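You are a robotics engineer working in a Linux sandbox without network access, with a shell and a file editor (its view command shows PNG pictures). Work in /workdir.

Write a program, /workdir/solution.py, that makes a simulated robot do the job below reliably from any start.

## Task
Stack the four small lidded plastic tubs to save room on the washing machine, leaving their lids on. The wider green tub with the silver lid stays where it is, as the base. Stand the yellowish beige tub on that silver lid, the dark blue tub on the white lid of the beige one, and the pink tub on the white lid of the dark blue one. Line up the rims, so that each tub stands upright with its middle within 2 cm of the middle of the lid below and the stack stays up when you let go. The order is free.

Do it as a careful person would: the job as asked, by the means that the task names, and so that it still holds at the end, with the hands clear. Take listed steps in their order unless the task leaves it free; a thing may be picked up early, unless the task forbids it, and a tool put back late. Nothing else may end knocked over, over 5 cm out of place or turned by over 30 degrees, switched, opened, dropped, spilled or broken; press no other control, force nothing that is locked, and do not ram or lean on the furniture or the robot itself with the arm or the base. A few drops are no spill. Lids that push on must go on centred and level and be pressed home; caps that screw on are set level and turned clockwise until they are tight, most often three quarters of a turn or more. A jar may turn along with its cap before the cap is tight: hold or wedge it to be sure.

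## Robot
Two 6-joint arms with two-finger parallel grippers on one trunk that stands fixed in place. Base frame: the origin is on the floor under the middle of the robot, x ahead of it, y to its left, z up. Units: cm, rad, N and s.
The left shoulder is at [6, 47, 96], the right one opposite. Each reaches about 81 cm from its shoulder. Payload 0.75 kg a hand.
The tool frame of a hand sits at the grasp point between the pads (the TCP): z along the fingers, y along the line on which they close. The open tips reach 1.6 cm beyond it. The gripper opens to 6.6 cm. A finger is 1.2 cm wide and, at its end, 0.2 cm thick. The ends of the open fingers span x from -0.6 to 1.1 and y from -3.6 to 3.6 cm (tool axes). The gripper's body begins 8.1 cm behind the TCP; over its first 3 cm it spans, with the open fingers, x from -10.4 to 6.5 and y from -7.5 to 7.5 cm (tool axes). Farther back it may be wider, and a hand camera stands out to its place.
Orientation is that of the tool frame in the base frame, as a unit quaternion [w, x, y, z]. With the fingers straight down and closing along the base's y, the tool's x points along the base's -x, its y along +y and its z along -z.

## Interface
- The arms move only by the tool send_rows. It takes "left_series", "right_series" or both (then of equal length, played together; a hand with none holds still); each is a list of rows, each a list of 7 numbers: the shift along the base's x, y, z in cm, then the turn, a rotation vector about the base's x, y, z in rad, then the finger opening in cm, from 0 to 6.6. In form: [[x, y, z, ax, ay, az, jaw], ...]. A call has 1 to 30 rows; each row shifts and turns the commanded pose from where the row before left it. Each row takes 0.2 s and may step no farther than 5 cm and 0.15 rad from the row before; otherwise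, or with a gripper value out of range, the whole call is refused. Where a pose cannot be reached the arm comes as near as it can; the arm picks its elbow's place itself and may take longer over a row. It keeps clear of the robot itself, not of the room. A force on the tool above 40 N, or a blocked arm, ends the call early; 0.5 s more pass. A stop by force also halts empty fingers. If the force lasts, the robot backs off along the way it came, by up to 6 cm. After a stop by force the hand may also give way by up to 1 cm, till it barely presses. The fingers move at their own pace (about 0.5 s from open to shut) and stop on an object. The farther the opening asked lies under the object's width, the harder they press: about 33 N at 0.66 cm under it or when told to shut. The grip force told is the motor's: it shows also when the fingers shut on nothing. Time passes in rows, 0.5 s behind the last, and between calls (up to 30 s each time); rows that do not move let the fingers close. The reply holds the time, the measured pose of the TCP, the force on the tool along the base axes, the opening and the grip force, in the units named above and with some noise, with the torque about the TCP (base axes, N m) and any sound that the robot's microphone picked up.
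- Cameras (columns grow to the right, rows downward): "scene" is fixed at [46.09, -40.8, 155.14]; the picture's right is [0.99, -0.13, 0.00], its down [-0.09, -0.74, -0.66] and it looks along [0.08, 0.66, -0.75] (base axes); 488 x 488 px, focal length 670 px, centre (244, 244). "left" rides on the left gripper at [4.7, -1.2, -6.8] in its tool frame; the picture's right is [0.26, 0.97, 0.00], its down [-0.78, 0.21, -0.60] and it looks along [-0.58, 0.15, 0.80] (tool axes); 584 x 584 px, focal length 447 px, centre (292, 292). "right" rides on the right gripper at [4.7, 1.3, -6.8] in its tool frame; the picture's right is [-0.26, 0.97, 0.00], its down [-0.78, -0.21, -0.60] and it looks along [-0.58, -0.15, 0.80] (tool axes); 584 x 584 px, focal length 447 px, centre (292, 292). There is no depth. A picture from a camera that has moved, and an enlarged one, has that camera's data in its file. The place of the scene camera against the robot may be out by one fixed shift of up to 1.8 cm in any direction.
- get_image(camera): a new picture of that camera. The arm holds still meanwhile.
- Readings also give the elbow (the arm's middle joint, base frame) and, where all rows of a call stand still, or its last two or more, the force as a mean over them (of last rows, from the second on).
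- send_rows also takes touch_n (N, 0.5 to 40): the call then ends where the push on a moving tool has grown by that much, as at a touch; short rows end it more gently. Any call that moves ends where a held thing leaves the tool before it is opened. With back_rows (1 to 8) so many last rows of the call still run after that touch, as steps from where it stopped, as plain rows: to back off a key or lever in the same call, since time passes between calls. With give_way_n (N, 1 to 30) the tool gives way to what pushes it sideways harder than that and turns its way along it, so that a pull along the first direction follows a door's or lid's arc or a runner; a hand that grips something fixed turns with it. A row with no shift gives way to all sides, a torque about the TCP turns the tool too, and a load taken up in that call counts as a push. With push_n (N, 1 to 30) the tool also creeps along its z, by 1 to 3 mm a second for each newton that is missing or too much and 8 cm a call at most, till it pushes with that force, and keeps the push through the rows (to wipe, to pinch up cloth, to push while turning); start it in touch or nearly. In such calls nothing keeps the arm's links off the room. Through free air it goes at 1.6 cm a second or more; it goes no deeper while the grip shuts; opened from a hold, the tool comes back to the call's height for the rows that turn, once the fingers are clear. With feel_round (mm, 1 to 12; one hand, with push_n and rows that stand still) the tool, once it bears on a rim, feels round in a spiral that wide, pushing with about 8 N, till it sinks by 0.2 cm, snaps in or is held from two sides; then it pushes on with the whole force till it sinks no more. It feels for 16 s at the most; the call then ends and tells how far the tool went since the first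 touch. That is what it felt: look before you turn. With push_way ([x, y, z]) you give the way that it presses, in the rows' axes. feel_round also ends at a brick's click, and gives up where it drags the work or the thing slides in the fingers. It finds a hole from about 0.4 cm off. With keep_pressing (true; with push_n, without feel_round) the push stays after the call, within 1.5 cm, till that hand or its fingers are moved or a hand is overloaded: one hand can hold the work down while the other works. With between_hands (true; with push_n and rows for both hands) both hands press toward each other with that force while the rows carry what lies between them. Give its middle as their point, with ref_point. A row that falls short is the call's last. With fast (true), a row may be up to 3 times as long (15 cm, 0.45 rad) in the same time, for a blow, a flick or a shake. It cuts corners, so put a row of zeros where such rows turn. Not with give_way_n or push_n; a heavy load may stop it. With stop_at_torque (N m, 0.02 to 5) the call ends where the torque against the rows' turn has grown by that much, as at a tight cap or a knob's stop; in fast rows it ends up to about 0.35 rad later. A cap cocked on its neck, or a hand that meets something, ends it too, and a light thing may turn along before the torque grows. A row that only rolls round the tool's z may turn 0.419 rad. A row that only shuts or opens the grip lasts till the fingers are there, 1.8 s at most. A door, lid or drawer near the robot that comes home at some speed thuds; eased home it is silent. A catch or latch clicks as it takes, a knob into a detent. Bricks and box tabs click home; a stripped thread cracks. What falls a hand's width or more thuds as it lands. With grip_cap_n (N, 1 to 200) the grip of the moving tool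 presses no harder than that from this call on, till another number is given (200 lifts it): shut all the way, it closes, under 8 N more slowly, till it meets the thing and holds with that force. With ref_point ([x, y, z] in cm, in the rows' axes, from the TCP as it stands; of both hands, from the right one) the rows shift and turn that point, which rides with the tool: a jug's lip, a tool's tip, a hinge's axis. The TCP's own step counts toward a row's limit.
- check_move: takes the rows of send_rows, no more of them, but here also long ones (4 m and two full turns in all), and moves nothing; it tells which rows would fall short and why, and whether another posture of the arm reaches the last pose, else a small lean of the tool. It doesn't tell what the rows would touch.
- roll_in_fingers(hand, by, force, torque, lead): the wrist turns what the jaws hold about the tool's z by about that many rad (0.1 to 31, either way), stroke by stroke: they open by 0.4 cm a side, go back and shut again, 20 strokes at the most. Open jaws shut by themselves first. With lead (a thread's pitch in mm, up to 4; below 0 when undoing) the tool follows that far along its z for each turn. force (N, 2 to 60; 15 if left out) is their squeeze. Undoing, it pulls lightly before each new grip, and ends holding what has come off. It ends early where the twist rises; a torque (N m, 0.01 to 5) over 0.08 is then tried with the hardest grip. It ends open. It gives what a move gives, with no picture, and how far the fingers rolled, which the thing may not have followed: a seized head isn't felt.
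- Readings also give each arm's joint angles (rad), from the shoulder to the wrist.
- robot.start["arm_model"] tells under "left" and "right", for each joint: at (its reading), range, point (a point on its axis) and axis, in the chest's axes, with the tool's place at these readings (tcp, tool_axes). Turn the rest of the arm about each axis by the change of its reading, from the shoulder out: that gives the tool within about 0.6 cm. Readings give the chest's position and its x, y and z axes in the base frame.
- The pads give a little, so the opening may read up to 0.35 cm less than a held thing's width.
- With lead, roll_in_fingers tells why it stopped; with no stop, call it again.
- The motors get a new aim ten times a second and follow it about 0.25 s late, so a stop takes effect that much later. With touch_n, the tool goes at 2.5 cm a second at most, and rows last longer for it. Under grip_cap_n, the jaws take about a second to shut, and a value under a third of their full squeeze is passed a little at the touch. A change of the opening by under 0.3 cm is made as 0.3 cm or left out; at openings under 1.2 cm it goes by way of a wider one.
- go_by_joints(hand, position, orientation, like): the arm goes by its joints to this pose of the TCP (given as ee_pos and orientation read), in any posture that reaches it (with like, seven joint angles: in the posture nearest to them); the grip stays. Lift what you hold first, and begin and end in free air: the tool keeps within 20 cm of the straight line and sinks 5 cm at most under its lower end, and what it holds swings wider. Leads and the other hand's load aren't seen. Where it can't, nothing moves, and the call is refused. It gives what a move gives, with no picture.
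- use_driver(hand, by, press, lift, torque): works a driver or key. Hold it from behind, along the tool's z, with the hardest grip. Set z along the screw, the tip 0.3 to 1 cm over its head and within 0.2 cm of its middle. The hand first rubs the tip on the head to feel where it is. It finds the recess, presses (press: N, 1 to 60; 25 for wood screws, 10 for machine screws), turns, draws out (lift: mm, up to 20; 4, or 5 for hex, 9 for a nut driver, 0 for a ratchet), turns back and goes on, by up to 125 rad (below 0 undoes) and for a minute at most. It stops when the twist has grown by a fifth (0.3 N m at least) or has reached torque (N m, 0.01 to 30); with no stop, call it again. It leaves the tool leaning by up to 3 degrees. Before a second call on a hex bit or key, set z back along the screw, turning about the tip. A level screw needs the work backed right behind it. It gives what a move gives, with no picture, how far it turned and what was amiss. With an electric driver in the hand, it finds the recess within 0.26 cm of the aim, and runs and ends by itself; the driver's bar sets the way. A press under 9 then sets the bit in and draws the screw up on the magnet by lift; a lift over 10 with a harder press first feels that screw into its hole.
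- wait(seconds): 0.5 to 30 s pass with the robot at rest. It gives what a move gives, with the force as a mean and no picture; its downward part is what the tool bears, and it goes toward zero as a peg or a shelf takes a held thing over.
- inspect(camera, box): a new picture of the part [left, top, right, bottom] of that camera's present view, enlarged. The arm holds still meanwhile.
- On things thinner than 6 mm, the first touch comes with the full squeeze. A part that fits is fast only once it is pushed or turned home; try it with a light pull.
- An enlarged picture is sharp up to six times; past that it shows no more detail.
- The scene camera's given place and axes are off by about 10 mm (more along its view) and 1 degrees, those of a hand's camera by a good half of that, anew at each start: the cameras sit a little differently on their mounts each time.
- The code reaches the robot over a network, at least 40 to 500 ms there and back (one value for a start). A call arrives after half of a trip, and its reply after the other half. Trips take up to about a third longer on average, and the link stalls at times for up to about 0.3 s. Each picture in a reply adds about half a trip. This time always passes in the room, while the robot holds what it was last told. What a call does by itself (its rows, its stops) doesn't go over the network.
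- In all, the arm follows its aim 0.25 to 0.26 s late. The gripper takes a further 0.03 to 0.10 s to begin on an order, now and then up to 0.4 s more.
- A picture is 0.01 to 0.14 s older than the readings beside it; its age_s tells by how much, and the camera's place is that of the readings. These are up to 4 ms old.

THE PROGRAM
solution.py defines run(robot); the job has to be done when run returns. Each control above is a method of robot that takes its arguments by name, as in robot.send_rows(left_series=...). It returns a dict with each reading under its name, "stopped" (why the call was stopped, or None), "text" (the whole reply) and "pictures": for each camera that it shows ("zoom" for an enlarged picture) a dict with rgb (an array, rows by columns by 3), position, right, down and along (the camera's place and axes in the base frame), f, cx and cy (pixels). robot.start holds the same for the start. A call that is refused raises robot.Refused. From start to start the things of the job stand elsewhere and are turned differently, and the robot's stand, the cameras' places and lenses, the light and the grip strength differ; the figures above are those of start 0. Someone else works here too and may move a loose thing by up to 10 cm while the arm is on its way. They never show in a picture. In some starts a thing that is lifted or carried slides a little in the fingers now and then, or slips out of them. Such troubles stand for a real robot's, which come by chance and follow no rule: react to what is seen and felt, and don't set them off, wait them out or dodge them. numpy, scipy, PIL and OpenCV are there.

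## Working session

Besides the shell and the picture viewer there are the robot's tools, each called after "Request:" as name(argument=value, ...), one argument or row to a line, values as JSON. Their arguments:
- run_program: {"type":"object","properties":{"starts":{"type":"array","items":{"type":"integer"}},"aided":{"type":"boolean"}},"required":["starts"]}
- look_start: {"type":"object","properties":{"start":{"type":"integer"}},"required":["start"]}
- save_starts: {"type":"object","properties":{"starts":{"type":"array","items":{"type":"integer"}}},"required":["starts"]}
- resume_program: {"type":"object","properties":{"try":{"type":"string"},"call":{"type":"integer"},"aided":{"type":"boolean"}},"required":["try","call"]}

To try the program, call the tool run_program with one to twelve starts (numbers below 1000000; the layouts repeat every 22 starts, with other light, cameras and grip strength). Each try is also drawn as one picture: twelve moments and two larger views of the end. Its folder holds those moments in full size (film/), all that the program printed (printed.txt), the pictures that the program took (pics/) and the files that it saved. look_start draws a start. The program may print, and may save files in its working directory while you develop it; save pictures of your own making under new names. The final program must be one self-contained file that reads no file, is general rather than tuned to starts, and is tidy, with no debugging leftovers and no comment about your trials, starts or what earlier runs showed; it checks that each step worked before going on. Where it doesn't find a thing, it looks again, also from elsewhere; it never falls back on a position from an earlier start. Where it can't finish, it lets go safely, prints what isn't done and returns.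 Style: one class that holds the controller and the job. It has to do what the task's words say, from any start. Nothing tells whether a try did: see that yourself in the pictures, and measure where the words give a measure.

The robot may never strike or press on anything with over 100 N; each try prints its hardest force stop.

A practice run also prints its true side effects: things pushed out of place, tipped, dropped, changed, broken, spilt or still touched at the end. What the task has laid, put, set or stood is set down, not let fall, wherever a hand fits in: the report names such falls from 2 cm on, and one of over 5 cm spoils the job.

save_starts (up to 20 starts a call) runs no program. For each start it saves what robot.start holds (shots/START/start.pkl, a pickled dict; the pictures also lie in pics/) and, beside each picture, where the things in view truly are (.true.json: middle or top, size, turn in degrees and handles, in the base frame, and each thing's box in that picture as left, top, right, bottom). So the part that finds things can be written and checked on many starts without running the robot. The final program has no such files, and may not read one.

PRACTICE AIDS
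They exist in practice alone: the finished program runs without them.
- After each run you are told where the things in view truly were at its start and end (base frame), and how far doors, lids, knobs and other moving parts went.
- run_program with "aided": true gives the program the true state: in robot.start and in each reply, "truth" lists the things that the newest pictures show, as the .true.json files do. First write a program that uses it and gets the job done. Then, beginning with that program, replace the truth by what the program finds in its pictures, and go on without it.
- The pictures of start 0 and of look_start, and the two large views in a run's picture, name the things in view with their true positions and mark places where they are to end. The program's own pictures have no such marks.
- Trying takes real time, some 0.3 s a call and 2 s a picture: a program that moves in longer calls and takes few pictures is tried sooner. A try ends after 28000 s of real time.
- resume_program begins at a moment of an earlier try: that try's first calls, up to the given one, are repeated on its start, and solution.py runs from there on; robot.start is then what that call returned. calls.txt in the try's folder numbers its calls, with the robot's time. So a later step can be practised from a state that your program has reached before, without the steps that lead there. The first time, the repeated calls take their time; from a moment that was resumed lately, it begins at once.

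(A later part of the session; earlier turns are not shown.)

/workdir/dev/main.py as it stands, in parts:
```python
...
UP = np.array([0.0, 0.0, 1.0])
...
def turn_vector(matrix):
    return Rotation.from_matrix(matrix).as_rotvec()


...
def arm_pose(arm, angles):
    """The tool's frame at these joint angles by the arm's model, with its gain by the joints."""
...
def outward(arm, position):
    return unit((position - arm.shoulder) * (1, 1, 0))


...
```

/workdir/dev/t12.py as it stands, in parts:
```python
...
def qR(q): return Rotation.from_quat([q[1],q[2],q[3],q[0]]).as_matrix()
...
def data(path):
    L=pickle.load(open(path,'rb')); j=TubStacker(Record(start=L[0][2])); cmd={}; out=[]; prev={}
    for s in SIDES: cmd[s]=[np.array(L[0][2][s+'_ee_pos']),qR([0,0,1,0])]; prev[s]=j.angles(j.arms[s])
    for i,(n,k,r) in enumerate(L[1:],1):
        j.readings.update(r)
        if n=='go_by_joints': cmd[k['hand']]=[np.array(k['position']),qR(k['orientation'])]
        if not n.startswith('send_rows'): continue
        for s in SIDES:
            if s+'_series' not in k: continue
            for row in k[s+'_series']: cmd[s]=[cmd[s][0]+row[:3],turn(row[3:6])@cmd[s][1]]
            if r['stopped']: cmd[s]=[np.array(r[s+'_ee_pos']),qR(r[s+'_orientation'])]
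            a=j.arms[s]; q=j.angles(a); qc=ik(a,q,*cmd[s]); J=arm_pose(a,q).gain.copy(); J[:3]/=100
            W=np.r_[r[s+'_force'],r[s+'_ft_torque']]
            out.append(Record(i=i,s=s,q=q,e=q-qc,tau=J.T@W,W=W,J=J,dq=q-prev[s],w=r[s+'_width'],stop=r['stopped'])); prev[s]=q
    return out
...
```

Request:
run_program(
  starts=[10,32,54,0],
)

```text
start 10: the program ran to its end; ended at 128 s after 68 calls; force stops 8, the hardest at 40 N; side effects: none; picture: runs/006_start10/film.png
truly, at the start (base frame, cm): body butter jar middle [55.3, -10.0, 87.5], turned 90.0 degrees; clay mask lid middle [57.3, 3.0, 89.8], turned 90.0 degrees; night cream jar middle [55.3, 16.0, 87.0], turned 90.0 degrees; body butter lid middle [55.3, -10.0, 90.8], turned 90.0 degrees; sugar scrub jar middle [45.3, -2.0, 87.0], turned 90.0 degrees; night cream lid middle [55.3, 16.0, 89.8], turned 90.0 degrees; dosing cup middle [44.9, -23.0, 88.5], turned 90.0 degrees; sugar scrub lid middle [45.3, -2.0, 89.8], turned 90.0 degrees; washing machine power button middle [42.0, -20.0, 76.0], slid to -0.0 (shut 0.0, open 0.2); washing machine program dial middle [41.2, -4.5, 77.6], turned to -0.0 degrees (shut 0.0, open 315.0); tumble dryer start button middle [40.0, 32.5, 76.0], slid to -0.0 (shut 0.0, open 0.2); washing machine soap drawer middle [50.3, 13.6, 77.0], slid to 0.0 (shut 0.0, open 20.0); clay mask jar middle [57.3, 3.0, 87.0], turned 90.0 degrees; washing machine start button middle [42.0, -30.5, 76.0], slid to -0.0 (shut 0.0, open 0.2); tumble dryer power button middle [40.0, 43.0, 76.0], slid to -0.0 (shut 0.0, open 0.2); jug of liquid wash middle [64.9, -23.0, 91.5], turned -90.0 degrees
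truly, at the end (base frame, cm): body butter jar middle [55.3, -10.0, 87.5], turned 90.0 degrees; clay mask lid middle [57.3, 3.0, 89.8], turned 90.0 degrees; night cream jar middle [55.3, 16.0, 87.0], turned 90.0 degrees; body butter lid middle [55.3, -10.0, 90.8], turned 90.0 degrees; sugar scrub jar middle [45.3, -2.0, 87.0], turned 90.0 degrees; night cream lid middle [55.3, 16.0, 89.8], turned 90.0 degrees; dosing cup middle [44.9, -23.0, 88.5], turned 90.0 degrees; sugar scrub lid middle [45.3, -2.0, 89.8], turned 90.0 degrees; jug of liquid wash middle [64.9, -23.0, 91.5], turned -90.0 degrees; washing machine program dial middle [41.2, -4.5, 77.6], turned to -0.0 degrees (shut 0.0, open 315.0); tumble dryer start button middle [40.0, 32.5, 76.0], slid to -0.0 (shut 0.0, open 0.2); clay mask jar middle [57.3, 3.0, 87.0], turned 90.0 degrees; washing machine soap drawer middle [50.3, 13.6, 77.0], slid to 0.0 (shut 0.0, open 20.0); tumble dryer power button middle [40.0, 43.0, 76.0], slid to -0.0 (shut 0.0, open 0.2)
truly, parts that move: washing machine power button slides from 0 (shut) to 2 (open) mm: -0 at the start, -0 to -0 on the way, -0 at the end; washing machine program dial turns from 0 (shut) to 315 (open) degrees: -0 at the start, -0 to -0 on the way, -0 at the end; tumble dryer start button slides from 0 (shut) to 2 (open) mm: -0 at the start, -0 to -0 on the way, -0 at the end; washing machine soap drawer slides from 0 (shut) to 200 (open) mm: 0 at the start, 0 to 0 on the way, 0 at the end; washing machine start button slides from 0 (shut) to 2 (open) mm: -0 at the start, -0 to -0 on the way, -0 at the end; tumble dryer power button slides from 0 (shut) to 2 (open) mm: -0 at the start, -0 to -0 on the way, -0 at the end

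start 32: the program ran to its end; ended at 117 s after 67 calls; force stops 7, the hardest at 40 N; side effects: none; picture: runs/006_start32/film.png
truly, at the start (base frame, cm): body butter jar middle [55.3, -10.0, 87.5], turned 90.0 degrees; clay mask lid middle [57.3, 3.0, 89.8], turned 90.0 degrees; night cream jar middle [55.3, 16.0, 87.0], turned 90.0 degrees; body butter lid middle [55.3, -10.0, 90.8], turned 90.0 degrees; sugar scrub jar middle [45.3, -2.0, 87.0], turned 90.0 degrees; night cream lid middle [55.3, 16.0, 89.8], turned 90.0 degrees; sugar scrub lid middle [45.3, -2.0, 89.8], turned 90.0 degrees; washing machine program dial middle [41.2, -4.5, 77.6], turned to -0.0 degrees (shut 0.0, open 315.0); clay mask jar middle [57.3, 3.0, 87.0], turned 90.0 degrees; washing machine soap drawer middle [50.3, 13.6, 77.0], slid to 0.0 (shut 0.0, open 20.0); tumble dryer start button middle [40.0, 32.5, 76.0], slid to -0.0 (shut 0.0, open 0.2)
truly, at the end (base frame, cm): body butter jar middle [55.3, -10.0, 87.5], turned 90.0 degrees; clay mask lid middle [57.3, 3.0, 89.8], turned 90.0 degrees; night cream jar middle [55.3, 16.0, 87.0], turned 90.0 degrees; body butter lid middle [55.3, -10.0, 90.8], turned 90.0 degrees; sugar scrub jar middle [45.3, -2.0, 87.0], turned 90.0 degrees; night cream lid middle [55.3, 16.0, 89.8], turned 90.0 degrees; dosing cup middle [44.9, -23.0, 88.5], turned 90.0 degrees; sugar scrub lid middle [45.3, -2.0, 89.8], turned 90.0 degrees; jug of liquid wash middle [64.9, -23.0, 91.5], turned -90.0 degrees; washing machine start button middle [42.0, -30.5, 76.0], slid to -0.0 (shut 0.0, open 0.2); tumble dryer start button middle [40.0, 32.5, 76.0], slid to -0.0 (shut 0.0, open 0.2); washing machine program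 dial middle [41.2, -4.5, 77.6], turned to -0.0 degrees (shut 0.0, open 315.0); clay mask jar middle [57.3, 3.0, 87.0], turned 90.0 degrees; washing machine soap drawer middle [50.3, 13.6, 77.0], slid to 0.0 (shut 0.0, open 20.0); tumble dryer power button middle [40.0, 43.0, 76.0], slid to -0.0 (shut 0.0, open 0.2)
truly, parts that move: washing machine program dial turns from 0 (shut) to 315 (open) degrees: -0 at the start, -0 to -0 on the way, -0 at the end; washing machine soap drawer slides from 0 (shut) to 200 (open) mm: 0 at the start, 0 to 0 on the way, 0 at the end; tumble dryer start button slides from 0 (shut) to 2 (open) mm: -0 at the start, -0 to -0 on the way, -0 at the end; tumble dryer power button slides from 0 (shut) to 2 (open) mm: -0 at the start, -0 to -0 on the way, -0 at the end; washing machine start button slides from 0 (shut) to 2 (open) mm: -0 at the start, -0 to -0 on the way, -0 at the end; limescale remover spray trigger turns from 0 (shut) to 20 (open) degrees: -0 at the start, -0 to -0 on the way, -0 at the end; glass cleaner spray trigger turns from 0 (shut) to 20 (open) degrees: -0 at the start, -0 to -0 on the way, -0 at the end

start 54: the program ran to its end; ended at 123 s after 68 calls; force stops 8, the hardest at 40 N; side effects: none; picture: runs/006_start54/film.png
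truly, at the start (base frame, cm): body butter jar middle [55.3, -10.0, 87.5], turned 90.0 degrees; clay mask lid middle [57.3, 3.0, 89.8], turned 90.0 degrees; night cream jar middle [55.3, 16.0, 87.0], turned 90.0 degrees; body butter lid middle [55.3, -10.0, 90.8], turned 90.0 degrees; sugar scrub jar middle [45.3, -2.0, 87.0], turned 90.0 degrees; night cream lid middle [55.3, 16.0, 89.8], turned 90.0 degrees; dosing cup middle [44.9, -23.0, 88.5], turned 90.0 degrees; sugar scrub lid middle [45.3, -2.0, 89.8], turned 90.0 degrees; washing machine program dial middle [41.2, -4.5, 77.6], turned to -0.0 degrees (shut 0.0, open 315.0); washing machine power button middle [42.0, -20.0, 76.0], slid to -0.0 (shut 0.0, open 0.2); washing machine start button middle [42.0, -30.5, 76.0], slid to -0.0 (shut 0.0, open 0.2); clay mask jar middle [57.3, 3.0, 87.0], turned 90.0 degrees; jug of liquid wash middle [64.9, -23.0, 91.5], turned -90.0 degrees; washing machine soap drawer middle [50.3, 13.6, 77.0], slid to 0.0 (shut 0.0, open 20.0); tumble dryer start button middle [40.0, 32.5, 76.0], slid to -0.0 (shut 0.0, open 0.2)
truly, at the end (base frame, cm): body butter jar middle [55.3, -10.0, 87.5], turned 90.0 degrees; clay mask lid middle [57.3, 3.0, 89.8], turned 90.0 degrees; night cream jar middle [55.3, 16.0, 87.0], turned 90.0 degrees; body butter lid middle [55.3, -10.0, 90.8], turned 90.0 degrees; sugar scrub jar middle [45.3, -2.0, 87.0], turned 90.0 degrees; night cream lid middle [55.3, 16.0, 89.8], turned 90.0 degrees; dosing cup middle [44.9, -23.0, 88.5], turned 90.0 degrees; sugar scrub lid middle [45.3, -2.0, 89.8], turned 90.0 degrees; washing machine power button middle [42.0, -20.0, 76.0], slid to -0.0 (shut 0.0, open 0.2); jug of liquid wash middle [64.9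, -23.0, 91.5], turned -90.0 degrees; washing machine program dial middle [41.2, -4.5, 77.6], turned to -0.0 degrees (shut 0.0, open 315.0); clay mask jar middle [57.3, 3.0, 87.0], turned 90.0 degrees; tumble dryer start button middle [40.0, 32.5, 76.0], slid to -0.0 (shut 0.0, open 0.2); washing machine soap drawer middle [50.3, 13.6, 77.0], slid to 0.0 (shut 0.0, open 20.0); tumble dryer power button middle [40.0, 43.0, 76.0], slid to -0.0 (shut 0.0, open 0.2)
truly, parts that move: washing machine program dial turns from 0 (shut) to 315 (open) degrees: -0 at the start, -0 to -0 on the way, -0 at the end; washing machine power button slides from 0 (shut) to 2 (open) mm: -0 at the start, -0 to -0 on the way, -0 at the end; washing machine start button slides from 0 (shut) to 2 (open) mm: -0 at the start, -0 to -0 on the way, -0 at the end; washing machine soap drawer slides from 0 (shut) to 200 (open) mm: 0 at the start, 0 to 0 on the way, 0 at the end; tumble dryer start button slides from 0 (shut) to 2 (open) mm: -0 at the start, -0 to -0 on the way, -0 at the end; tumble dryer power button slides from 0 (shut) to 2 (open) mm: -0 at the start, -0 to -0 on the way, -0 at the end

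start 0: the program ran to its end; ended at 112 s after 68 calls; force stops 5, the hardest at 40 N; side effects: none; picture: runs/006_start0/film.png
truly, at the start (base frame, cm): body butter jar middle [62.3, -10.0, 87.5], turned 90.0 degrees; clay mask lid middle [64.3, 3.0, 89.8], turned 90.0 degrees; night cream jar middle [62.3, 16.0, 87.0], turned 90.0 degrees; body butter lid middle [62.3, -10.0, 90.8], turned 90.0 degrees; sugar scrub jar middle [52.3, -2.0, 87.0], turned 90.0 degrees; night cream lid middle [62.3, 16.0, 89.8], turned 90.0 degrees; dosing cup middle [51.9, -23.0, 88.5], turned 90.0 degrees; sugar scrub lid middle [52.3, -2.0, 89.8], turned 90.0 degrees; washing machine program dial middle [36.2, -4.5, 77.6], turned to -0.0 degrees (shut 0.0, open 315.0); washing machine power button middle [37.0, -20.0, 76.0], slid to -0.0 (shut 0.0, open 0.2); washing machine start button middle [37.0, -30.5, 76.0], slid to -0.0 (shut 0.0, open 0.2); washing machine soap drawer middle [45.3, 13.6, 77.0], slid to 0.0 (shut 0.0, open 20.0); tumble dryer start button middle [35.0, 32.5, 76.0], slid to -0.0 (shut 0.0, open 0.2); tumble dryer power button middle [35.0, 43.0, 76.0], slid to -0.0 (shut 0.0, open 0.2); clay mask jar middle [64.3, 3.0, 87.0], turned 90.0 degrees; jug of liquid wash middle [71.9, -23.0, 91.5], turned -90.0 degrees
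truly, at the end (base frame, cm): body butter jar middle [62.3, -10.0, 87.5], turned 90.0 degrees; clay mask lid middle [64.3, 3.0, 89.8], turned 90.0 degrees; night cream jar middle [62.3, 16.0, 87.0], turned 90.0 degrees; body butter lid middle [62.3, -10.0, 90.8], turned 90.0 degrees; sugar scrub jar middle [52.3, -2.0, 87.0], turned 90.0 degrees; night cream lid middle [62.3, 16.0, 89.8], turned 90.0 degrees; dosing cup middle [51.9, -23.0, 88.5], turned 90.0 degrees; sugar scrub lid middle [52.3, -2.0, 89.8], turned 90.0 degrees; washing machine soap drawer middle [45.3, 13.6, 77.0], slid to 0.0 (shut 0.0, open 20.0); tumble dryer start button middle [35.0, 32.5, 76.0], slid to -0.0 (shut 0.0, open 0.2); washing machine program dial middle [36.2, -4.5, 77.6], turned to -0.0 degrees (shut 0.0, open 315.0); tumble dryer power button middle [35.0, 43.0, 76.0], slid to -0.0 (shut 0.0, open 0.2); clay mask jar middle [64.3, 3.0, 87.0], turned 90.0 degrees; jug of liquid wash middle [71.9, -23.0, 91.5], turned -90.0 degrees; glass cleaner spray trigger middle [80.6, 20.7, 107.5], turned to -0.0 degrees (shut 0.0, open 20.0)
truly, parts that move: washing machine program dial turns from 0 (shut) to 315 (open) degrees: -0 at the start, -0 to -0 on the way, -0 at the end; washing machine power button slides from 0 (shut) to 2 (open) mm: -0 at the start, -0 to -0 on the way, -0 at the end; washing machine start button slides from 0 (shut) to 2 (open) mm: -0 at the start, -0 to -0 on the way, -0 at the end; washing machine soap drawer slides from 0 (shut) to 200 (open) mm: 0 at the start, 0 to 0 on the way, 0 at the end; tumble dryer start button slides from 0 (shut) to 2 (open) mm: -0 at the start, -0 to -0 on the way, -0 at the end; tumble dryer power button slides from 0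 (shut) to 2 (open) mm: -0 at the start, -0 to -0 on the way, -0 at the end; glass cleaner spray trigger turns from 0 (shut) to 20 (open) degrees: -0 at the start, -0 to -0 on the way, -0 at the end
```

```bash
cd /workdir/dev; python t12.py ../runs/006_start10/log.pkl | grep " r q" | cut -c1-200; grep -E "STOP|wait|zero" ../runs/006_start10/trace.txt | tail -24| cut -c1-260; for s in 32 54 0; do python t12.py ../runs/006_start$s/log.pkl | awk '/ q /{printf "%s:%s=%s ", $2,$5,$(NF-1)}'; echo; grep -o "STOP.*|" ../runs/006_start$s/trace.txt | sed 's/row [0-9]*//' | sort | uniq -c; done
```

```text
5 r q [0.2  1.13 1.82] dq [  2.01 -15.13  12.89] e [ 0.11 -0.34  1.71  0.   -0.9   0.19] tau [0.08 1.72 5.72 0.13 3.41 0.01] |F| 23 6.6
6 r q [-0.12  1.67  1.21] dq [-18.16  30.71 -35.29] e [-0.13  1.72  0.05 -0.11  0.45 -0.16] tau [ 0.4  -0.41 -5.28  0.25 -3.18  0.04] |F| 18 6.6
38 r q [0.31 1.48 0.4 ] dq [ 24.69 -10.6  -46.24] e [-0.35  0.58  0.63  0.57  0.85 -0.88] tau [ 0.33  0.38  4.45  0.01  2.73 -0.02] |F| 17 6.6
39 r q [0.43 1.29 0.48] dq [  6.88 -11.12   4.7 ] e [-0.3   0.65  0.37  0.4   0.66 -0.46] tau [-0.65  1.48  5.71 -0.08  3.02  0.03] |F| 22 6.6
40 r q [0.56 1.08 0.56] dq [  7.22 -11.57   4.53] e [-0.22  0.9   0.24 -0.4   0.7   0.14] tau [-0.86  1.1   5.49 -0.06  3.57  0.05] |F| 25 6.6
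42 r q [0.56 1.08 0.56] dq [ 0.11 -0.23  0.  ] e [-0.22  1.02  0.02 -0.4   0.7   0.14] tau [-1.01  0.18  3.92 -0.13  2.72  0.01] |F| 20 6.6
43 r q [0.56 1.08 0.56] dq [0.06 0.   0.  ] e [-0.22  1.08  0.02 -0.4   0.7   0.14] tau [-1.04  0.26  3.45 -0.12  2.36  0.01] |F| 17 6.6
44 r q [0.67 0.88 0.65] dq [  6.42 -11.4    5.1 ] e [-0.34  0.88  0.06  0.11  0.97 -0.69] tau [-0.35  2.35  6.42 -0.24  4.3  -0.14] |F| 31 6.6
45 r q [0.76 0.73 0.72] dq [ 4.81 -8.59  3.78] e [-0.23  0.92  0.03  0.11  0.95 -0.18] tau [-0.16  3.05  6.72  0.05  5.02  0.07] |F| 34 6.6
47 r q [0.76 0.73 0.72] dq [ 0.06 -0.17  0.  ] e [-0.23  0.98 -0.14  0.11  0.95 -0.18] tau [-0.37  0.95  4.12 -0.01  3.43  0.05] |F| 25 6.6
48 r q [0.76 0.73 0.72] dq [0. 0. 0.] e [-0.23  0.98 -0.14  0.11  0.95 -0.18] tau [-0.36  0.61  3.61  0.01  3.1   0.04] |F| 22 6.6
49 r q [0.81 0.64 0.76] dq [ 2.92 -5.33  2.29] e [ 0.04  0.81  0.24 -0.17  0.63  0.1 ] tau [0.15 3.72 7.04 0.11 5.43 0.05] |F| 37 6.6
50 r q [0.86 0.53 0.8 ] dq [ 3.21 -5.9   2.64] e [-0.02  0.98  0.04 -0.29  0.6  -0.15] tau [0.05 3.7  6.41 0.07 5.37 0.02] |F| 37 6.6
52 r q [0.87 0.53 0.81] dq [ 0.11 -0.06  0.11] e [-0.02  1.1  -0.02 -0.29  0.71 -0.15] tau [ 0.22 -1.6  -0.41  0.08  0.39 -0.02] |F| 5 6.6
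53 r q [0.87 0.53 0.81] dq [0. 0. 0.] e [-0.02  1.1  -0.02 -0.29  0.71 -0.15] tau [ 0.16 -1.26 -0.29  0.06  0.34  0.  ] |F| 4 6.6
54 r q [0.93 0.41 0.87] dq [ 3.5  -6.93  3.5 ] e [-0.04  1.63 -1.29 -0.17  1.5   0.08] tau [ 1.17 -2.59 -1.35  0.25 -0.09 -0.  ] |F| 4 6.6
55 r q [0.9  0.5  0.82] dq [-1.49  5.33 -2.81] e [ 0.09  0.02  0.05 -0.15  0.    0.16] tau [ 0.08  3.04  5.38  0.04  4.68 -0.01] |F| 33 6.6
57 r q [0.89 0.55 0.78] dq [-0.63  2.86 -1.89] e [ 0.   -0.03 -0.04 -0.12 -0.08  0.07] tau [-0.09  4.13  6.24 -0.01  4.89 -0.  ] |F| 32 6.6
59 r q [0.87 0.61 0.75] dq [-1.32  3.5  -1.72] e [ 0.05  0.04 -0.05 -0.11  0.01  0.17] tau [-0.32  3.27  6.41 -0.01  5.07  0.05] |F| 36 6.6
61 r q [0.84 0.68 0.72] dq [-1.49  3.84 -1.89] e [-0.04  0.09 -0.23  0.08  0.05 -0.02] tau [-0.35  3.65  6.43 -0.01  4.63  0.03] |F| 31 6.6
63 r q [0.57 1.1  0.54] dq [-15.7   23.78 -10.6 ] e [-0.    3.16 -0.23  0.52  0.42 -0.4 ] tau [ 1.32  0.83 -4.2   0.1  -2.95 -0.07] |F| 25 6.6
65 r q [0.56 1.1  0.54] dq [-0.17  0.11  0.  ] e [-0.    2.99 -0.12  0.52  0.42 -0.4 ] tau [ 0.01  1.95 -2.51 -0.05 -2.09 -0.05] |F| 20 6.6
66 r q [0.56 1.1  0.53] dq [ 0.    0.   -0.11] e [-0.    2.99 -0.12  0.52  0.3  -0.4 ] tau [ 0.59  1.2  -2.59  0.02 -1.96 -0.05] |F| 18 6.6
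67 r q [0.44 1.29 0.47] dq [-6.99 11.   -3.72] e [-0.03  2.96 -0.57  0.4   1.07 -0.22] tau [ 1.12  0.63 -5.14  0.09 -3.04 -0.06] |F| 26 6.6
68 r q [-0.12  1.67  1.2 ] dq [-32.2   21.49  42.11] e [ 0.08  1.88  0.03  0.17 -0.35  0.05] tau [ 0.39 -0.43 -5.25  0.22 -3.79  0.04] |F| 17 6.6
[22]   zero [0.735, 0.85, 0.559, 0.0, 0.784, 0.005] [-17.8, 16.4, -5.8]
[24] STOP stopped in row 3 (left hand): the force on the tool passed its limit at 40 N (the readings are from after the stop); the commanded pose is now the measured one | ['t: 46.1', 'stops so far: 1, the hardest at 40 N', 'stopped in row 3 (left hand): the f
[26] STOP stopped in row 4 (left hand): the force on the tool passed its limit at 40 N (the readings are from after the stop); the commanded pose is now the measured one | ['t: 48.8', 'stops so far: 2, the hardest at 40 N', 'stopped in row 4 (left hand): the f
[28] STOP stopped in row 4 (left hand): the force on the tool passed its limit at 40 N (the readings are from after the stop); the commanded pose is now the measured one | ['t: 51.3', 'stops so far: 3, the hardest at 40 N', 'stopped in row 4 (left hand): the f
[30] STOP stopped in row 4 (left hand): the force on the tool passed its limit at 40 N (the readings are from after the stop); the commanded pose is now the measured one | ['t: 53.8', 'stops so far: 4, the hardest at 40 N', 'stopped in row 4 (left hand): the f
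[33]   wait [0.737, 0.559, 1.1, -0.007, 0.546, 0.003] [19.0, -16.3, 3.5]
[34]   zero [0.737, 0.557, 1.101, -0.007, 0.546, 0.003] [17.7, -15.4, 3.1]
[35]   zero [0.737, 0.557, 1.101, -0.007, 0.545, 0.003] [15.3, -13.5, 2.0]
[41]   wait [0.735, 0.559, 1.082, -0.007, 0.562, 0.005] [-14.5, -15.3, -4.4]
[42]   zero [0.735, 0.559, 1.08, -0.007, 0.562, 0.005] [-13.3, -14.1, -2.7]
[43]   zero [0.735, 0.56, 1.08, -0.007, 0.562, 0.005] [-11.3, -12.4, -2.5]
[46]   wait [0.737, 0.757, 0.73, 0.002, 0.717, -0.003] [-19.5, -19.2, -6.4]
[47]   zero [0.737, 0.757, 0.728, 0.002, 0.717, -0.003] [-17.5, -16.6, -4.4]
[48]   zero [0.737, 0.757, 0.728, 0.002, 0.717, -0.003] [-15.9, -15.2, -3.6]
[51]   wait [0.737, 0.866, 0.531, -0.005, 0.805, 0.012] [-2.1, -2.0, 2.8]
[52]   zero [0.737, 0.866, 0.531, -0.005, 0.805, 0.012] [-3.5, -2.9, 1.9]
[53]   zero [0.737, 0.866, 0.531, -0.005, 0.805, 0.012] [-2.9, -2.4, 1.5]
[55] STOP stopped in row 3 (right hand): the force on the tool passed its limit at 40 N (the readings are from after the stop); the commanded pose is now the measured one | ['t: 103.4', 'stops so far: 5, the hardest at 40 N', 'stopped in row 3 (right hand): th
[57] STOP stopped in row 4 (right hand): the force on the tool passed its limit at 40 N (the readings are from after the stop); the commanded pose is now the measured one | ['t: 105.8', 'stops so far: 6, the hardest at 40 N', 'stopped in row 4 (right hand): th
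[59] STOP stopped in row 3 (right hand): the force on the tool passed its limit at 40 N (the readings are from after the stop); the commanded pose is now the measured one | ['t: 108.4', 'stops so far: 7, the hardest at 40 N', 'stopped in row 3 (right hand): th
[61] STOP stopped in row 4 (right hand): the force on the tool passed its limit at 40 N (the readings are from after the stop); the commanded pose is now the measured one | ['t: 110.9', 'stops so far: 8, the hardest at 40 N', 'stopped in row 4 (right hand): th
[64]   wait [0.737, 0.565, 1.096, 0.009, 0.536, -0.002] [14.2, 14.2, 0.1]
[65]   zero [0.737, 0.564, 1.098, 0.009, 0.536, -0.002] [14.6, 13.3, -0.4]
[66]   zero [0.737, 0.564, 1.098, 0.009, 0.534, -0.002] [12.4, 12.5, 0.5]
l:1.14=24 l:1.66=17 r:1.3=21 r:1.64=12 l:1.49=19 l:1.29=23 l:1.09=27 l:1.08=21 l:1.08=18 l:0.89=32 l:0.75=35 l:0.75=26 l:0.75=24 l:0.63=37 l:0.53=38 l:0.53=29 l:0.53=27 l:0.46=36 l:0.55=32 l:0.6=35 l:0.66=23 l:0.9=34 l:1.1=30 l:1.1=24 l:1.1=22 l:1.3=25 l:1.66=18 r:1.5=18 r:1.3=22 r:1.11=26 r:1.1=20 r:1.1=17 r:0.9=31 r:0.75=34 r:0.74=27 r:0.74=25 r:0.65=36 r:0.56=36 r:0.56=28 r:0.56=26 r:0.45=36 r:0.53=36 r:0.6=36 r:0.66=36 r:0.72=32 r:1.1=30 r:1.1=24 r:1.1=22 r:1.29=26 r:1.67=11 
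      3 STOP stopped in  (left hand): the force on the tool passed its limit at 40 N (the readings are from after the stop); the commanded pose is now the measured one |
      4 STOP stopped in  (right hand): the force on the tool passed its limit at 40 N (the readings are from after the stop); the commanded pose is now the measured one |
l:1.05=25 l:1.66=18 r:1.02=25 r:1.67=17 l:1.5=19 l:1.29=24 l:1.1=25 l:1.09=19 l:1.09=16 l:0.89=31 l:0.75=36 l:0.75=26 l:0.74=24 l:0.65=37 l:0.55=33 l:0.54=16 l:0.54=14 l:0.45=36 l:0.52=11 l:0.56=31 l:0.61=35 l:0.68=33 l:1.1=30 l:1.1=23 l:1.1=22 l:1.3=25 l:1.66=11 r:1.49=14 r:1.28=23 r:1.09=27 r:1.09=22 r:1.09=20 r:0.88=32 r:0.73=31 r:0.73=12 r:0.73=12 r:0.64=37 r:0.52=37 r:0.52=27 r:0.51=25 r:0.39=31 r:0.5=29 r:0.54=37 r:0.59=35 r:0.64=29 r:1.11=29 r:1.11=23 r:1.11=22 r:1.3=26 r:1.66=17 
      4 STOP stopped in  (left hand): the force on the tool passed its limit at 40 N (the readings are from after the stop); the commanded pose is now the measured one |
      4 STOP stopped in  (right hand): the force on the tool passed its limit at 40 N (the readings are from after the stop); the commanded pose is now the measured one |
l:1.22=21 l:1.67=18 r:1.13=22 r:1.67=18 l:1.5=17 l:1.29=22 l:1.1=24 l:1.1=19 l:1.1=18 l:0.9=30 l:0.75=33 l:0.75=25 l:0.75=23 l:0.66=34 l:0.58=36 l:0.58=28 l:0.58=26 l:0.48=34 l:0.55=24 l:0.59=35 l:0.62=35 l:0.9=34 l:1.1=29 l:1.1=24 l:1.1=23 l:1.29=25 l:1.66=16 r:1.49=18 r:1.29=21 r:1.08=26 r:1.08=20 r:1.08=18 r:0.88=30 r:0.72=25 r:0.72=17 r:0.72=17 r:0.62=32 r:0.52=35 r:0.51=27 r:0.51=25 r:0.4=5 r:0.51=19 r:0.52=32 r:0.52=30 r:0.57=21 r:0.63=33 r:0.89=34 r:1.09=29 r:1.1=24 r:1.1=23 r:1.29=24 r:1.66=17 
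      3 STOP stopped in  (left hand): the force on the tool passed its limit at 40 N (the readings are from after the stop); the commanded pose is now the measured one |
      2 STOP stopped in  (right hand): the force on the tool passed its limit at 40 N (the readings are from after the stop); the commanded pose is now the measured one |
```

```bash
cd /workdir/dev; sed -i "s/if n=='go_by_joints': cmd\[k\['hand'\]\]=.*/if n=='go_by_joints': h=k['hand']; cmd[h]=[np.array(r[h+'_ee_pos']),qR(r[h+'_orientation'])]/" t12.py; python t12.py ../runs/006_start10/log.pkl | grep " r q" | cut -c1-200| head -16;  python t12.py ../runs/005_start10/log.pkl | grep -v " l q" | cut -c1-200
```

```text
5 r q [0.2  1.13 1.82] dq [  2.01 -15.13  12.89] e [-0.23 -0.37  0.53  0.76 -0.35  0.07] tau [0.08 1.72 5.72 0.13 3.41 0.01] |F| 23 6.6
6 r q [-0.12  1.67  1.21] dq [-18.16  30.71 -35.29] e [-0.58  1.47 -0.7   0.89  0.79 -0.9 ] tau [ 0.4  -0.41 -5.28  0.25 -3.18  0.04] |F| 18 6.6
38 r q [0.31 1.48 0.4 ] dq [ 24.69 -10.6  -46.24] e [-0.67  0.25  0.28  3.25  0.85 -3.5 ] tau [ 0.33  0.38  4.45  0.01  2.73 -0.02] |F| 17 6.6
39 r q [0.43 1.29 0.48] dq [  6.88 -11.12   4.7 ] e [-0.6   0.35 -0.01  2.6   0.66 -2.55] tau [-0.65  1.48  5.71 -0.08  3.02  0.03] |F| 22 6.6
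40 r q [0.56 1.08 0.56] dq [  7.22 -11.57   4.53] e [-0.49  0.65 -0.15  1.46  0.68 -1.57] tau [-0.86  1.1   5.49 -0.06  3.57  0.05] |F| 25 6.6
42 r q [0.56 1.08 0.56] dq [ 0.11 -0.23  0.  ] e [-0.49  0.76 -0.38  1.46  0.68 -1.57] tau [-1.01  0.18  3.92 -0.13  2.72  0.01] |F| 20 6.6
43 r q [0.56 1.08 0.56] dq [0.06 0.   0.  ] e [-0.49  0.82 -0.38  1.46  0.68 -1.57] tau [-1.04  0.26  3.45 -0.12  2.36  0.01] |F| 17 6.6
44 r q [0.67 0.88 0.65] dq [  6.42 -11.4    5.1 ] e [-0.6   0.67 -0.39  1.72  0.94 -2.09] tau [-0.35  2.35  6.42 -0.24  4.3  -0.14] |F| 31 6.6
45 r q [0.76 0.73 0.72] dq [ 4.81 -8.59  3.78] e [-0.48  0.78 -0.53  1.61  0.99 -1.43] tau [-0.16  3.05  6.72  0.05  5.02  0.07] |F| 34 6.6
47 r q [0.76 0.73 0.72] dq [ 0.06 -0.17  0.  ] e [-0.48  0.84 -0.7   1.61  0.99 -1.43] tau [-0.37  0.95  4.12 -0.01  3.43  0.05] |F| 25 6.6
48 r q [0.76 0.73 0.72] dq [0. 0. 0.] e [-0.48  0.84 -0.7   1.61  0.99 -1.43] tau [-0.36  0.61  3.61  0.01  3.1   0.04] |F| 22 6.6
49 r q [0.81 0.64 0.76] dq [ 2.92 -5.33  2.29] e [-0.22  0.72 -0.43  1.24  0.72 -1.04] tau [0.15 3.72 7.04 0.11 5.43 0.05] |F| 37 6.6
50 r q [0.86 0.53 0.8 ] dq [ 3.21 -5.9   2.64] e [-0.26  0.97 -0.77  1.04  0.75 -1.19] tau [0.05 3.7  6.41 0.07 5.37 0.02] |F| 37 6.6
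52 r q [0.87 0.53 0.81] dq [ 0.11 -0.06  0.11] e [-0.26  1.08 -0.83  1.04  0.86 -1.19] tau [ 0.22 -1.6  -0.41  0.08  0.39 -0.02] |F| 5 6.6
53 r q [0.87 0.53 0.81] dq [0. 0. 0.] e [-0.26  1.08 -0.83  1.04  0.86 -1.19] tau [ 0.16 -1.26 -0.29  0.06  0.34  0.  ] |F| 4 6.6
54 r q [0.93 0.41 0.87] dq [ 3.5  -6.93  3.5 ] e [-0.29  1.77 -2.41  1.11  1.81 -0.88] tau [ 1.17 -2.59 -1.35  0.25 -0.09 -0.  ] |F| 4 6.6
10 r q [0.21 1.11 1.84] dq [  2.52 -16.1   13.69] e [-0.37  0.16 -0.48  0.79  0.46  0.12] tau [-0.38  1.89  5.72 -0.12  3.38  0.04] |F| 23 6.6
11 r q [0.09 1.2  1.76] dq [-6.88  5.21 -4.58] e [-0.35  1.98 -0.36  0.74  0.89 -0.37] tau [0.4  3.24 2.34 0.12 0.3  0.08] |F| 7 6.6
13 r q [0.08 1.2  1.75] dq [-0.34 -0.11 -0.23] e [-0.76  0.53 -1.09  1.    1.03 -0.27] tau [-0.26  1.68  5.95 -0.08  3.56  0.06] |F| 23 6.6
15 r q [-0.06  1.6   1.2 ] dq [ -8.08  23.09 -31.8 ] e [-0.5   2.01 -1.3   1.1   1.04 -1.23] tau [ 1.05 -0.38 -5.53  0.34 -3.46 -0.03] |F| 20 6.6
18 r q [0.55 1.19 1.04] dq [ 35.18 -23.49  -9.28] e [-0.23 -0.25  0.59  1.26  0.24 -1.05] tau [ 0.52  2.94  7.09  0.06  4.33 -0.02] |F| 24 6.6
21 r q [0.61 1.31 0.87] dq [ 3.04  6.7  -9.74] e [-0.29 -0.3  -0.05  1.41  0.34 -1.15] tau [ 0.25 -3.51 -3.07 -0.02 -0.84 -0.03] |F| 8 6.6
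23 r q [0.67 1.19 0.92] dq [ 3.78 -7.22  3.04] e [-0.37 -0.48  1.23  1.06 -0.3  -0.86] tau [-0.63  2.02  6.76 -0.08  4.38  0.05] |F| 25 6.6
25 r q [0.77 1.   1.01] dq [  5.79 -10.77   4.98] e [-0.3  -0.6   1.41  0.8  -0.45 -0.8 ] tau [-0.17  2.68  7.1  -0.09  4.94 -0.04] |F| 28 6.6
27 r q [0.78 0.98 1.02] dq [ 0.52 -1.03  0.69] e [-0.3  -0.08  0.38  0.8   0.24 -0.8 ] tau [-0.35  2.08  6.71 -0.15  4.91 -0.05] |F| 28 5.87
29 r q [0.78 0.95 1.07] dq [ 0.   -1.78  2.69] e [-0.3   2.93  0.59  0.78  0.28 -0.67] tau [ 0.08  6.91  4.21 -0.01  0.67 -0.05] |F| 12 5.87
31 r q [0.93 0.64 1.2 ] dq [  8.71 -17.59   7.85] e [-0.47 -0.56  2.18  0.87 -0.69 -0.45] tau [ 0.15  5.45  8.65 -0.06  6.86 -0.05] |F| 37 5.87
34 r q [0.95 0.65 1.19] dq [ 0.97  0.69 -0.8 ] e [-0.39 -0.03  0.13  0.88  0.58 -0.32] tau [-0.62 -1.54 -0.53 -0.08  0.42  0.06] |F| 3 5.87
36 r q [0.95 0.64 1.2 ] dq [ 0.   -1.03  0.4 ] e [-0.16  2.48  0.92  1.01  0.04 -0.41] tau [0.47 6.08 4.34 0.04 1.52 0.  ] |F| 12 5.87
39 r q [0.93 0.7  1.13] dq [-0.97  3.61 -3.55] e [-0.27  1.6   0.62  1.16 -0.08 -0.47] tau [-0.02 -4.13 -7.91  0.01 -6.29  0.05] |F| 36 5.87
41 r q [0.93 0.7  1.14] dq [-0.11  0.11  0.11] e [-0.27  1.49  0.73  0.87  0.04 -0.53] tau [-0.43  3.28  2.05 -0.01  0.4   0.03] |F| 6 6.6
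42 r q [0.71 1.1  0.96] dq [-12.61  22.69 -10.08] e [-0.19  2.73 -0.91  1.18  1.03 -1.08] tau [ 0.62 -0.97 -6.85  0.04 -5.06 -0.1 ] |F| 30 6.6
43 r q [0.66 0.99 1.11] dq [-2.98 -6.3   8.71] e [-0.12  2.44  0.23  0.96  0.36 -0.59] tau [0.87 4.96 3.64 0.31 0.93 0.04] |F| 10 6.6
44 r q [-0.09  1.62  1.18] dq [-43.03  36.61   4.07] e [-0.39  1.68 -1.07  0.71  0.31 -0.45] tau [-0.58 -0.3  -5.28 -0.24 -3.91 -0.03] |F| 18 6.6
47 r q [0.45 1.51 0.39] dq [ 30.71  -6.42 -45.38] e [-0.26 -0.84  1.28  3.41  0.3  -3.42] tau [ 1.07  0.23  4.89  0.07  2.96 -0.04] |F| 19 6.6
50 r q [0.55 1.58 0.23] dq [ 5.9   3.9  -9.11] e [-0.27 -0.67  0.45  3.47 -0.27 -3.34] tau [ 0.19 -3.35 -3.14 -0.07 -1.01 -0.07] |F| 7 6.6
52 r q [0.61 1.46 0.29] dq [ 3.32 -6.88  3.5 ] e [-0.43 -0.69  1.41  3.75 -0.41 -3.64] tau [-1.2   0.4   4.64  0.01  2.16  0.11] |F| 19 6.6
54 r q [0.69 1.32 0.36] dq [ 4.58 -8.31  3.84] e [-0.37 -0.56  1.18  2.76 -0.04 -2.77] tau [-1.12  0.35  4.69  0.01  2.45  0.12] |F| 21 6.6
56 r q [0.69 1.31 0.36] dq [ 0.   -0.11  0.17] e [-0.37 -0.56  1.06  2.7   0.13 -2.54] tau [-1.01  0.81  4.84 -0.01  2.42  0.09] |F| 20 5.89
58 r q [0.68 1.26 0.46] dq [-0.11 -2.98  5.5 ] e [-0.16  2.61  1.05  2.7   0.07 -2.56] tau [ 0.46  6.79  4.26 -0.05  1.11 -0.07] |F| 11 5.89
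60 r q [0.98 0.49 0.91] dq [ 17.19 -44.4   26.01] e [-0.24  0.22  0.55  1.09  0.16 -0.77] tau [ 0.25 -1.45 -1.25  0.02 -0.61 -0.01] |F| 5 5.89
63 r q [0.98 0.55 0.87] dq [-0.29  3.5  -2.23] e [ 0.02 -0.03 -0.04 -0.01 -0.04 -0.04] tau [0.04 3.66 5.05 0.08 3.83 0.05] |F| 25 5.89
0 [84.52  0.45] 0.5768333350478377
1 [48.2   0.97] 2.817370487277839
2 [170.85   1.06] 3.964370035605732
3 [0.01 0.  ] 0.120785043382095
4 [-170.11    1.77] 2.8843554278068853
5 [-0.04  0.01] 0.060276083601153066
```

```bash
cd /workdir/dev; sed -i "s/if n=='go_by_joints': h=k.*/if n=='go_by_joints': cmd[k['hand']]=[np.array(k['position']),qR(k['orientation'])]/" t12.py; python - <<'E'
s=open('t12.py').read()
s=s.replace("out.append(Record(i=i,","f=arm_pose(a,q); o=outward(a,f.position); B=np.array([o,np.cross(UP,o),UP])\n            out.append(Record(fk=B@(f.position-r[s+'_ee_pos']),fr=np.degrees(B@turn_vector(f.axes@qR(r[s+'_orientation']).T)),ce=B@(r[s+'_ee_pos']-cmd[s][0]),cr=np.degrees(B@turn_vector(qR(r[s+'_orientation'])@cmd[s][1].T)),rows=len(k[s+'_series']),t=r['t'],i=i,")
open('t12.py','w').write(s)
E
python - <<'E'
import sys; sys.path.insert(0,'/workdir/dev')
from t12 import *
for p in ('006_start10','005_start10'):
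    for d in data(f'/workdir/runs/{p}/log.pkl'):
        if d.s=='right' and d.q[2]<1.35: print(d.i,d.t,d.rows,d.q[[1,2,4]],'dq',np.round(np.degrees(d.dq[[1,2,4]])),'fk',d.fk,'ce',d.ce,'cr',d.cr,'e',np.degrees(d.e[[1,2,4]]))
E
```

```text
5 9.8 10 [0.2  1.13 1.82] dq [  2. -15.  13.] fk [0.   0.03 0.04] ce [-0.15  0.05 -0.67] cr [-0.    0.55 -0.12] e [-0.34  1.71 -0.9 ]
39 75.5 8 [0.43 1.29 0.48] dq [  7. -11.   5.] fk [0.01 0.01 0.04] ce [-0.14 -0.28 -1.24] cr [ 0.04  1.68 -0.1 ] e [0.65 0.37 0.66]
40 78.0 8 [0.56 1.08 0.56] dq [  7. -12.   5.] fk [0.01 0.07 0.08] ce [-0.06 -0.4  -1.53] cr [-0.25  1.87 -0.36] e [0.9  0.24 0.7 ]
42 81.8 3 [0.56 1.08 0.56] dq [ 0. -0.  0.] fk [0.02 0.02 0.05] ce [-0.   -0.35 -1.45] cr [-0.27  1.82 -0.32] e [1.02 0.02 0.7 ]
43 83.3 3 [0.56 1.08 0.56] dq [0. 0. 0.] fk [ 0.    0.01 -0.03] ce [ 0.02 -0.33 -1.44] cr [-0.27  1.82 -0.32] e [1.08 0.02 0.7 ]
44 85.3 6 [0.67 0.88 0.65] dq [  6. -11.   5.] fk [ 0.   -0.    0.07] ce [-0.07 -0.39 -1.46] cr [-0.41  2.01  0.09] e [0.88 0.06 0.97]
45 87.1 5 [0.76 0.73 0.72] dq [ 5. -9.  4.] fk [0.03 0.03 0.07] ce [-0.07 -0.28 -1.51] cr [-0.09  2.01 -0.01] e [0.92 0.03 0.95]
47 90.9 3 [0.76 0.73 0.72] dq [ 0. -0.  0.] fk [0.02 0.01 0.09] ce [-0.03 -0.26 -1.46] cr [-0.08  1.9  -0.12] e [ 0.98 -0.14  0.95]
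48 92.3 3 [0.76 0.73 0.72] dq [0. 0. 0.] fk [ 0.01 -0.01  0.1 ] ce [-0.02 -0.25 -1.47] cr [-0.08  1.9  -0.12] e [ 0.98 -0.14  0.95]
49 93.8 3 [0.81 0.64 0.76] dq [ 3. -5.  2.] fk [0.02 0.05 0.09] ce [-0.05 -0.05 -1.47] cr [-0.16  1.82 -0.03] e [0.81 0.24 0.63]
50 95.2 3 [0.86 0.53 0.8 ] dq [ 3. -6.  3.] fk [0.03 0.06 0.06] ce [ 0.   -0.16 -1.5 ] cr [-0.38  1.7  -0.01] e [0.98 0.04 0.6 ]
52 99.0 3 [0.87 0.53 0.81] dq [ 0. -0.  0.] fk [ 0.01  0.07 -0.04] ce [ 0.03 -0.16 -1.53] cr [-0.38  1.7  -0.01] e [ 1.1  -0.02  0.71]
53 100.4 3 [0.87 0.53 0.81] dq [0. 0. 0.] fk [0.03 0.08 0.02] ce [ 0.   -0.17 -1.59] cr [-0.38  1.7  -0.01] e [ 1.1  -0.02  0.71]
54 101.9 3 [0.93 0.41 0.87] dq [ 3. -7.  3.] fk [0.02 0.1  0.03] ce [ 0.03 -0.2  -1.51] cr [-0.13  1.88 -0.3 ] e [ 1.63 -1.29  1.5 ]
55 103.4 3 [0.9  0.5  0.82] dq [-1.  5. -3.] fk [-0.    0.08 -0.07] ce [0. 0. 0.] cr [0. 0. 0.] e [0.02 0.05 0.  ]
57 105.8 7 [0.89 0.55 0.78] dq [-1.  3. -2.] fk [ 0.02 -0.03  0.09] ce [0. 0. 0.] cr [0. 0. 0.] e [-0.03 -0.04 -0.08]
59 108.4 8 [0.87 0.61 0.75] dq [-1.  3. -2.] fk [ 0.01  0.03 -0.01] ce [0. 0. 0.] cr [0. 0. 0.] e [ 0.04 -0.05  0.01]
61 110.9 11 [0.84 0.68 0.72] dq [-1.  4. -2.] fk [ 0.04 -0.03  0.06] ce [0. 0. 0.] cr [0. 0. 0.] e [ 0.09 -0.23  0.05]
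63 115.9 15 [0.57 1.1  0.54] dq [-16.  24. -11.] fk [ 0.    0.01 -0.02] ce [ 0.49  0.08 -3.61] cr [0.19 3.32 0.16] e [ 3.16 -0.23  0.42]
65 119.6 3 [0.56 1.1  0.54] dq [-0.  0.  0.] fk [-0.03  0.05  0.  ] ce [ 0.47  0.04 -3.52] cr [0.23 3.14 0.23] e [ 2.99 -0.12  0.42]
66 121.1 3 [0.56 1.1  0.53] dq [ 0.  0. -0.] fk [ 0.01  0.06 -0.01] ce [ 0.45  0.03 -3.48] cr [0.19 3.16 0.08] e [ 2.99 -0.12  0.3 ]
67 123.7 9 [0.44 1.29 0.47] dq [-7. 11. -4.] fk [-0.02 -0.02 -0.03] ce [ 0.46  0.05 -3.11] cr [0.1  3.37 0.14] e [ 2.96 -0.57  1.07]
10 17.2 10 [0.21 1.11 1.84] dq [  3. -16.  14.] fk [ 0.03  0.   -0.02] ce [-0.07 -0.   -0.48] cr [-0.01  0.73 -0.2 ] e [ 0.21  0.7  -0.17]
11 20.1 10 [0.09 1.2  1.76] dq [-7.  5. -5.] fk [ 0.01 -0.04 -0.01] ce [ 0.37  0.05 -1.81] cr [-0.06  2.92  0.3 ] e [1.95 0.9  0.25]
13 23.6 10 [0.08 1.2  1.75] dq [-0. -0. -0.] fk [0.01 0.01 0.03] ce [-0.   -0.2  -0.48] cr [ 0.    0.83 -0.36] e [0.32 0.42 0.04]
18 33.0 13 [0.55 1.19 1.04] dq [ 35. -23.  -9.] fk [-0.01 -0.   -0.02] ce [-0.33  0.14 -0.78] cr [0.15 0.94 0.34] e [0.3  0.76 0.05]
21 37.2 10 [0.61 1.31 0.87] dq [  3.   7. -10.] fk [-0.04 -0.01 -0.06] ce [-0.02  0.08 -0.29] cr [0.21 0.39 0.14] e [ 0.4  -0.14  0.25]
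23 39.6 5 [0.67 1.19 0.92] dq [ 4. -7.  3.] fk [-0.03  0.02 -0.01] ce [-0.41 -0.12 -0.87] cr [-0.02  0.95 -0.05] e [ 0.19  1.14 -0.36]
25 42.0 5 [0.77 1.   1.01] dq [  6. -11.   5.] fk [ 0.01 -0.01  0.02] ce [-0.41 -0.09 -0.86] cr [-0.33  1.01  0.07] e [ 0.08  1.26 -0.43]
27 44.4 3 [0.78 0.98 1.02] dq [ 1. -1.  1.] fk [ 0.06 -0.02  0.09] ce [-0.31 -0.07 -0.91] cr [-0.29  1.13  0.03] e [0.59 0.23 0.25]
29 46.6 4 [0.78 0.95 1.07] dq [ 0. -2.  3.] fk [ 0.   -0.06  0.03] ce [-0.58 -0.03 -4.26] cr [-0.21  4.29 -0.12] e [3.49 0.64 0.21]
31 49.1 5 [0.93 0.64 1.2 ] dq [  9. -18.   8.] fk [-0.01 -0.06 -0.05] ce [-0.43 -0.2  -1.27] cr [ 0.06  1.35 -0.35] e [ 0.08  2.01 -0.63]
34 51.8 3 [0.95 0.65 1.19] dq [ 1.  1. -1.] fk [-0.01 -0.04  0.03] ce [-0.25 -0.13 -0.79] cr [-0.03  1.16 -0.2 ] e [ 0.68 -0.14  0.67]
36 54.0 3 [0.95 0.64 1.2 ] dq [ 0. -1.  0.] fk [ 0.03  0.04 -0.02] ce [-0.56  0.1  -4.05] cr [ 0.    3.94 -0.07] e [ 3.02  0.97 -0.02]
39 57.4 6 [0.93 0.7  1.13] dq [-1.  4. -4.] fk [ 0.03 -0.06  0.02] ce [-0.41  0.11 -2.87] cr [ 0.13  2.56 -0.08] e [ 2.21  0.52 -0.08]
41 59.7 3 [0.93 0.7  1.14] dq [-0.  0.  0.] fk [ 0.   -0.09  0.01] ce [-0.45  0.05 -2.82] cr [-0.16  2.77 -0.15] e [2.1  0.64 0.03]
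42 62.2 8 [0.71 1.1  0.96] dq [-13.  23. -10.] fk [ 0.   -0.   -0.02] ce [-0.23  0.13 -3.05] cr [0.   3.31 0.27] e [ 3.33 -0.89  0.94]
43 63.9 4 [0.66 0.99 1.11] dq [-3. -6.  9.] fk [ 0.   -0.02  0.02] ce [-0.19  0.18 -3.43] cr [-0.07  3.53  0.1 ] e [2.85 0.58 0.1 ]
54 81.6 5 [0.69 1.32 0.36] dq [ 5. -8.  4.] fk [-0.01 -0.02 -0.01] ce [-0.48 -0.07 -0.84] cr [ 0.05  1.16 -0.03] e [0.09 1.   0.07]
56 84.0 3 [0.69 1.31 0.36] dq [ 0. -0.  0.] fk [-0.01 -0.06  0.03] ce [-0.46 -0.04 -0.84] cr [ 0.05  1.16 -0.03] e [0.09 0.89 0.24]
58 86.2 4 [0.68 1.26 0.46] dq [-0. -3.  6.] fk [ 0.03 -0.    0.05] ce [-0.71  0.22 -4.45] cr [0.25 4.37 0.16] e [3.17 1.03 0.1 ]
60 90.3 13 [0.98 0.49 0.91] dq [ 17. -44.  26.] fk [0.   0.06 0.08] ce [-0.17 -0.07 -1.44] cr [-0.08  1.53 -0.24] e [0.6  0.75 0.12]
63 93.2 3 [0.98 0.55 0.87] dq [-0.  3. -2.] fk [0.02 0.03 0.08] ce [0. 0. 0.] cr [0. 0. 0.] e [-0.03 -0.04 -0.04]
```

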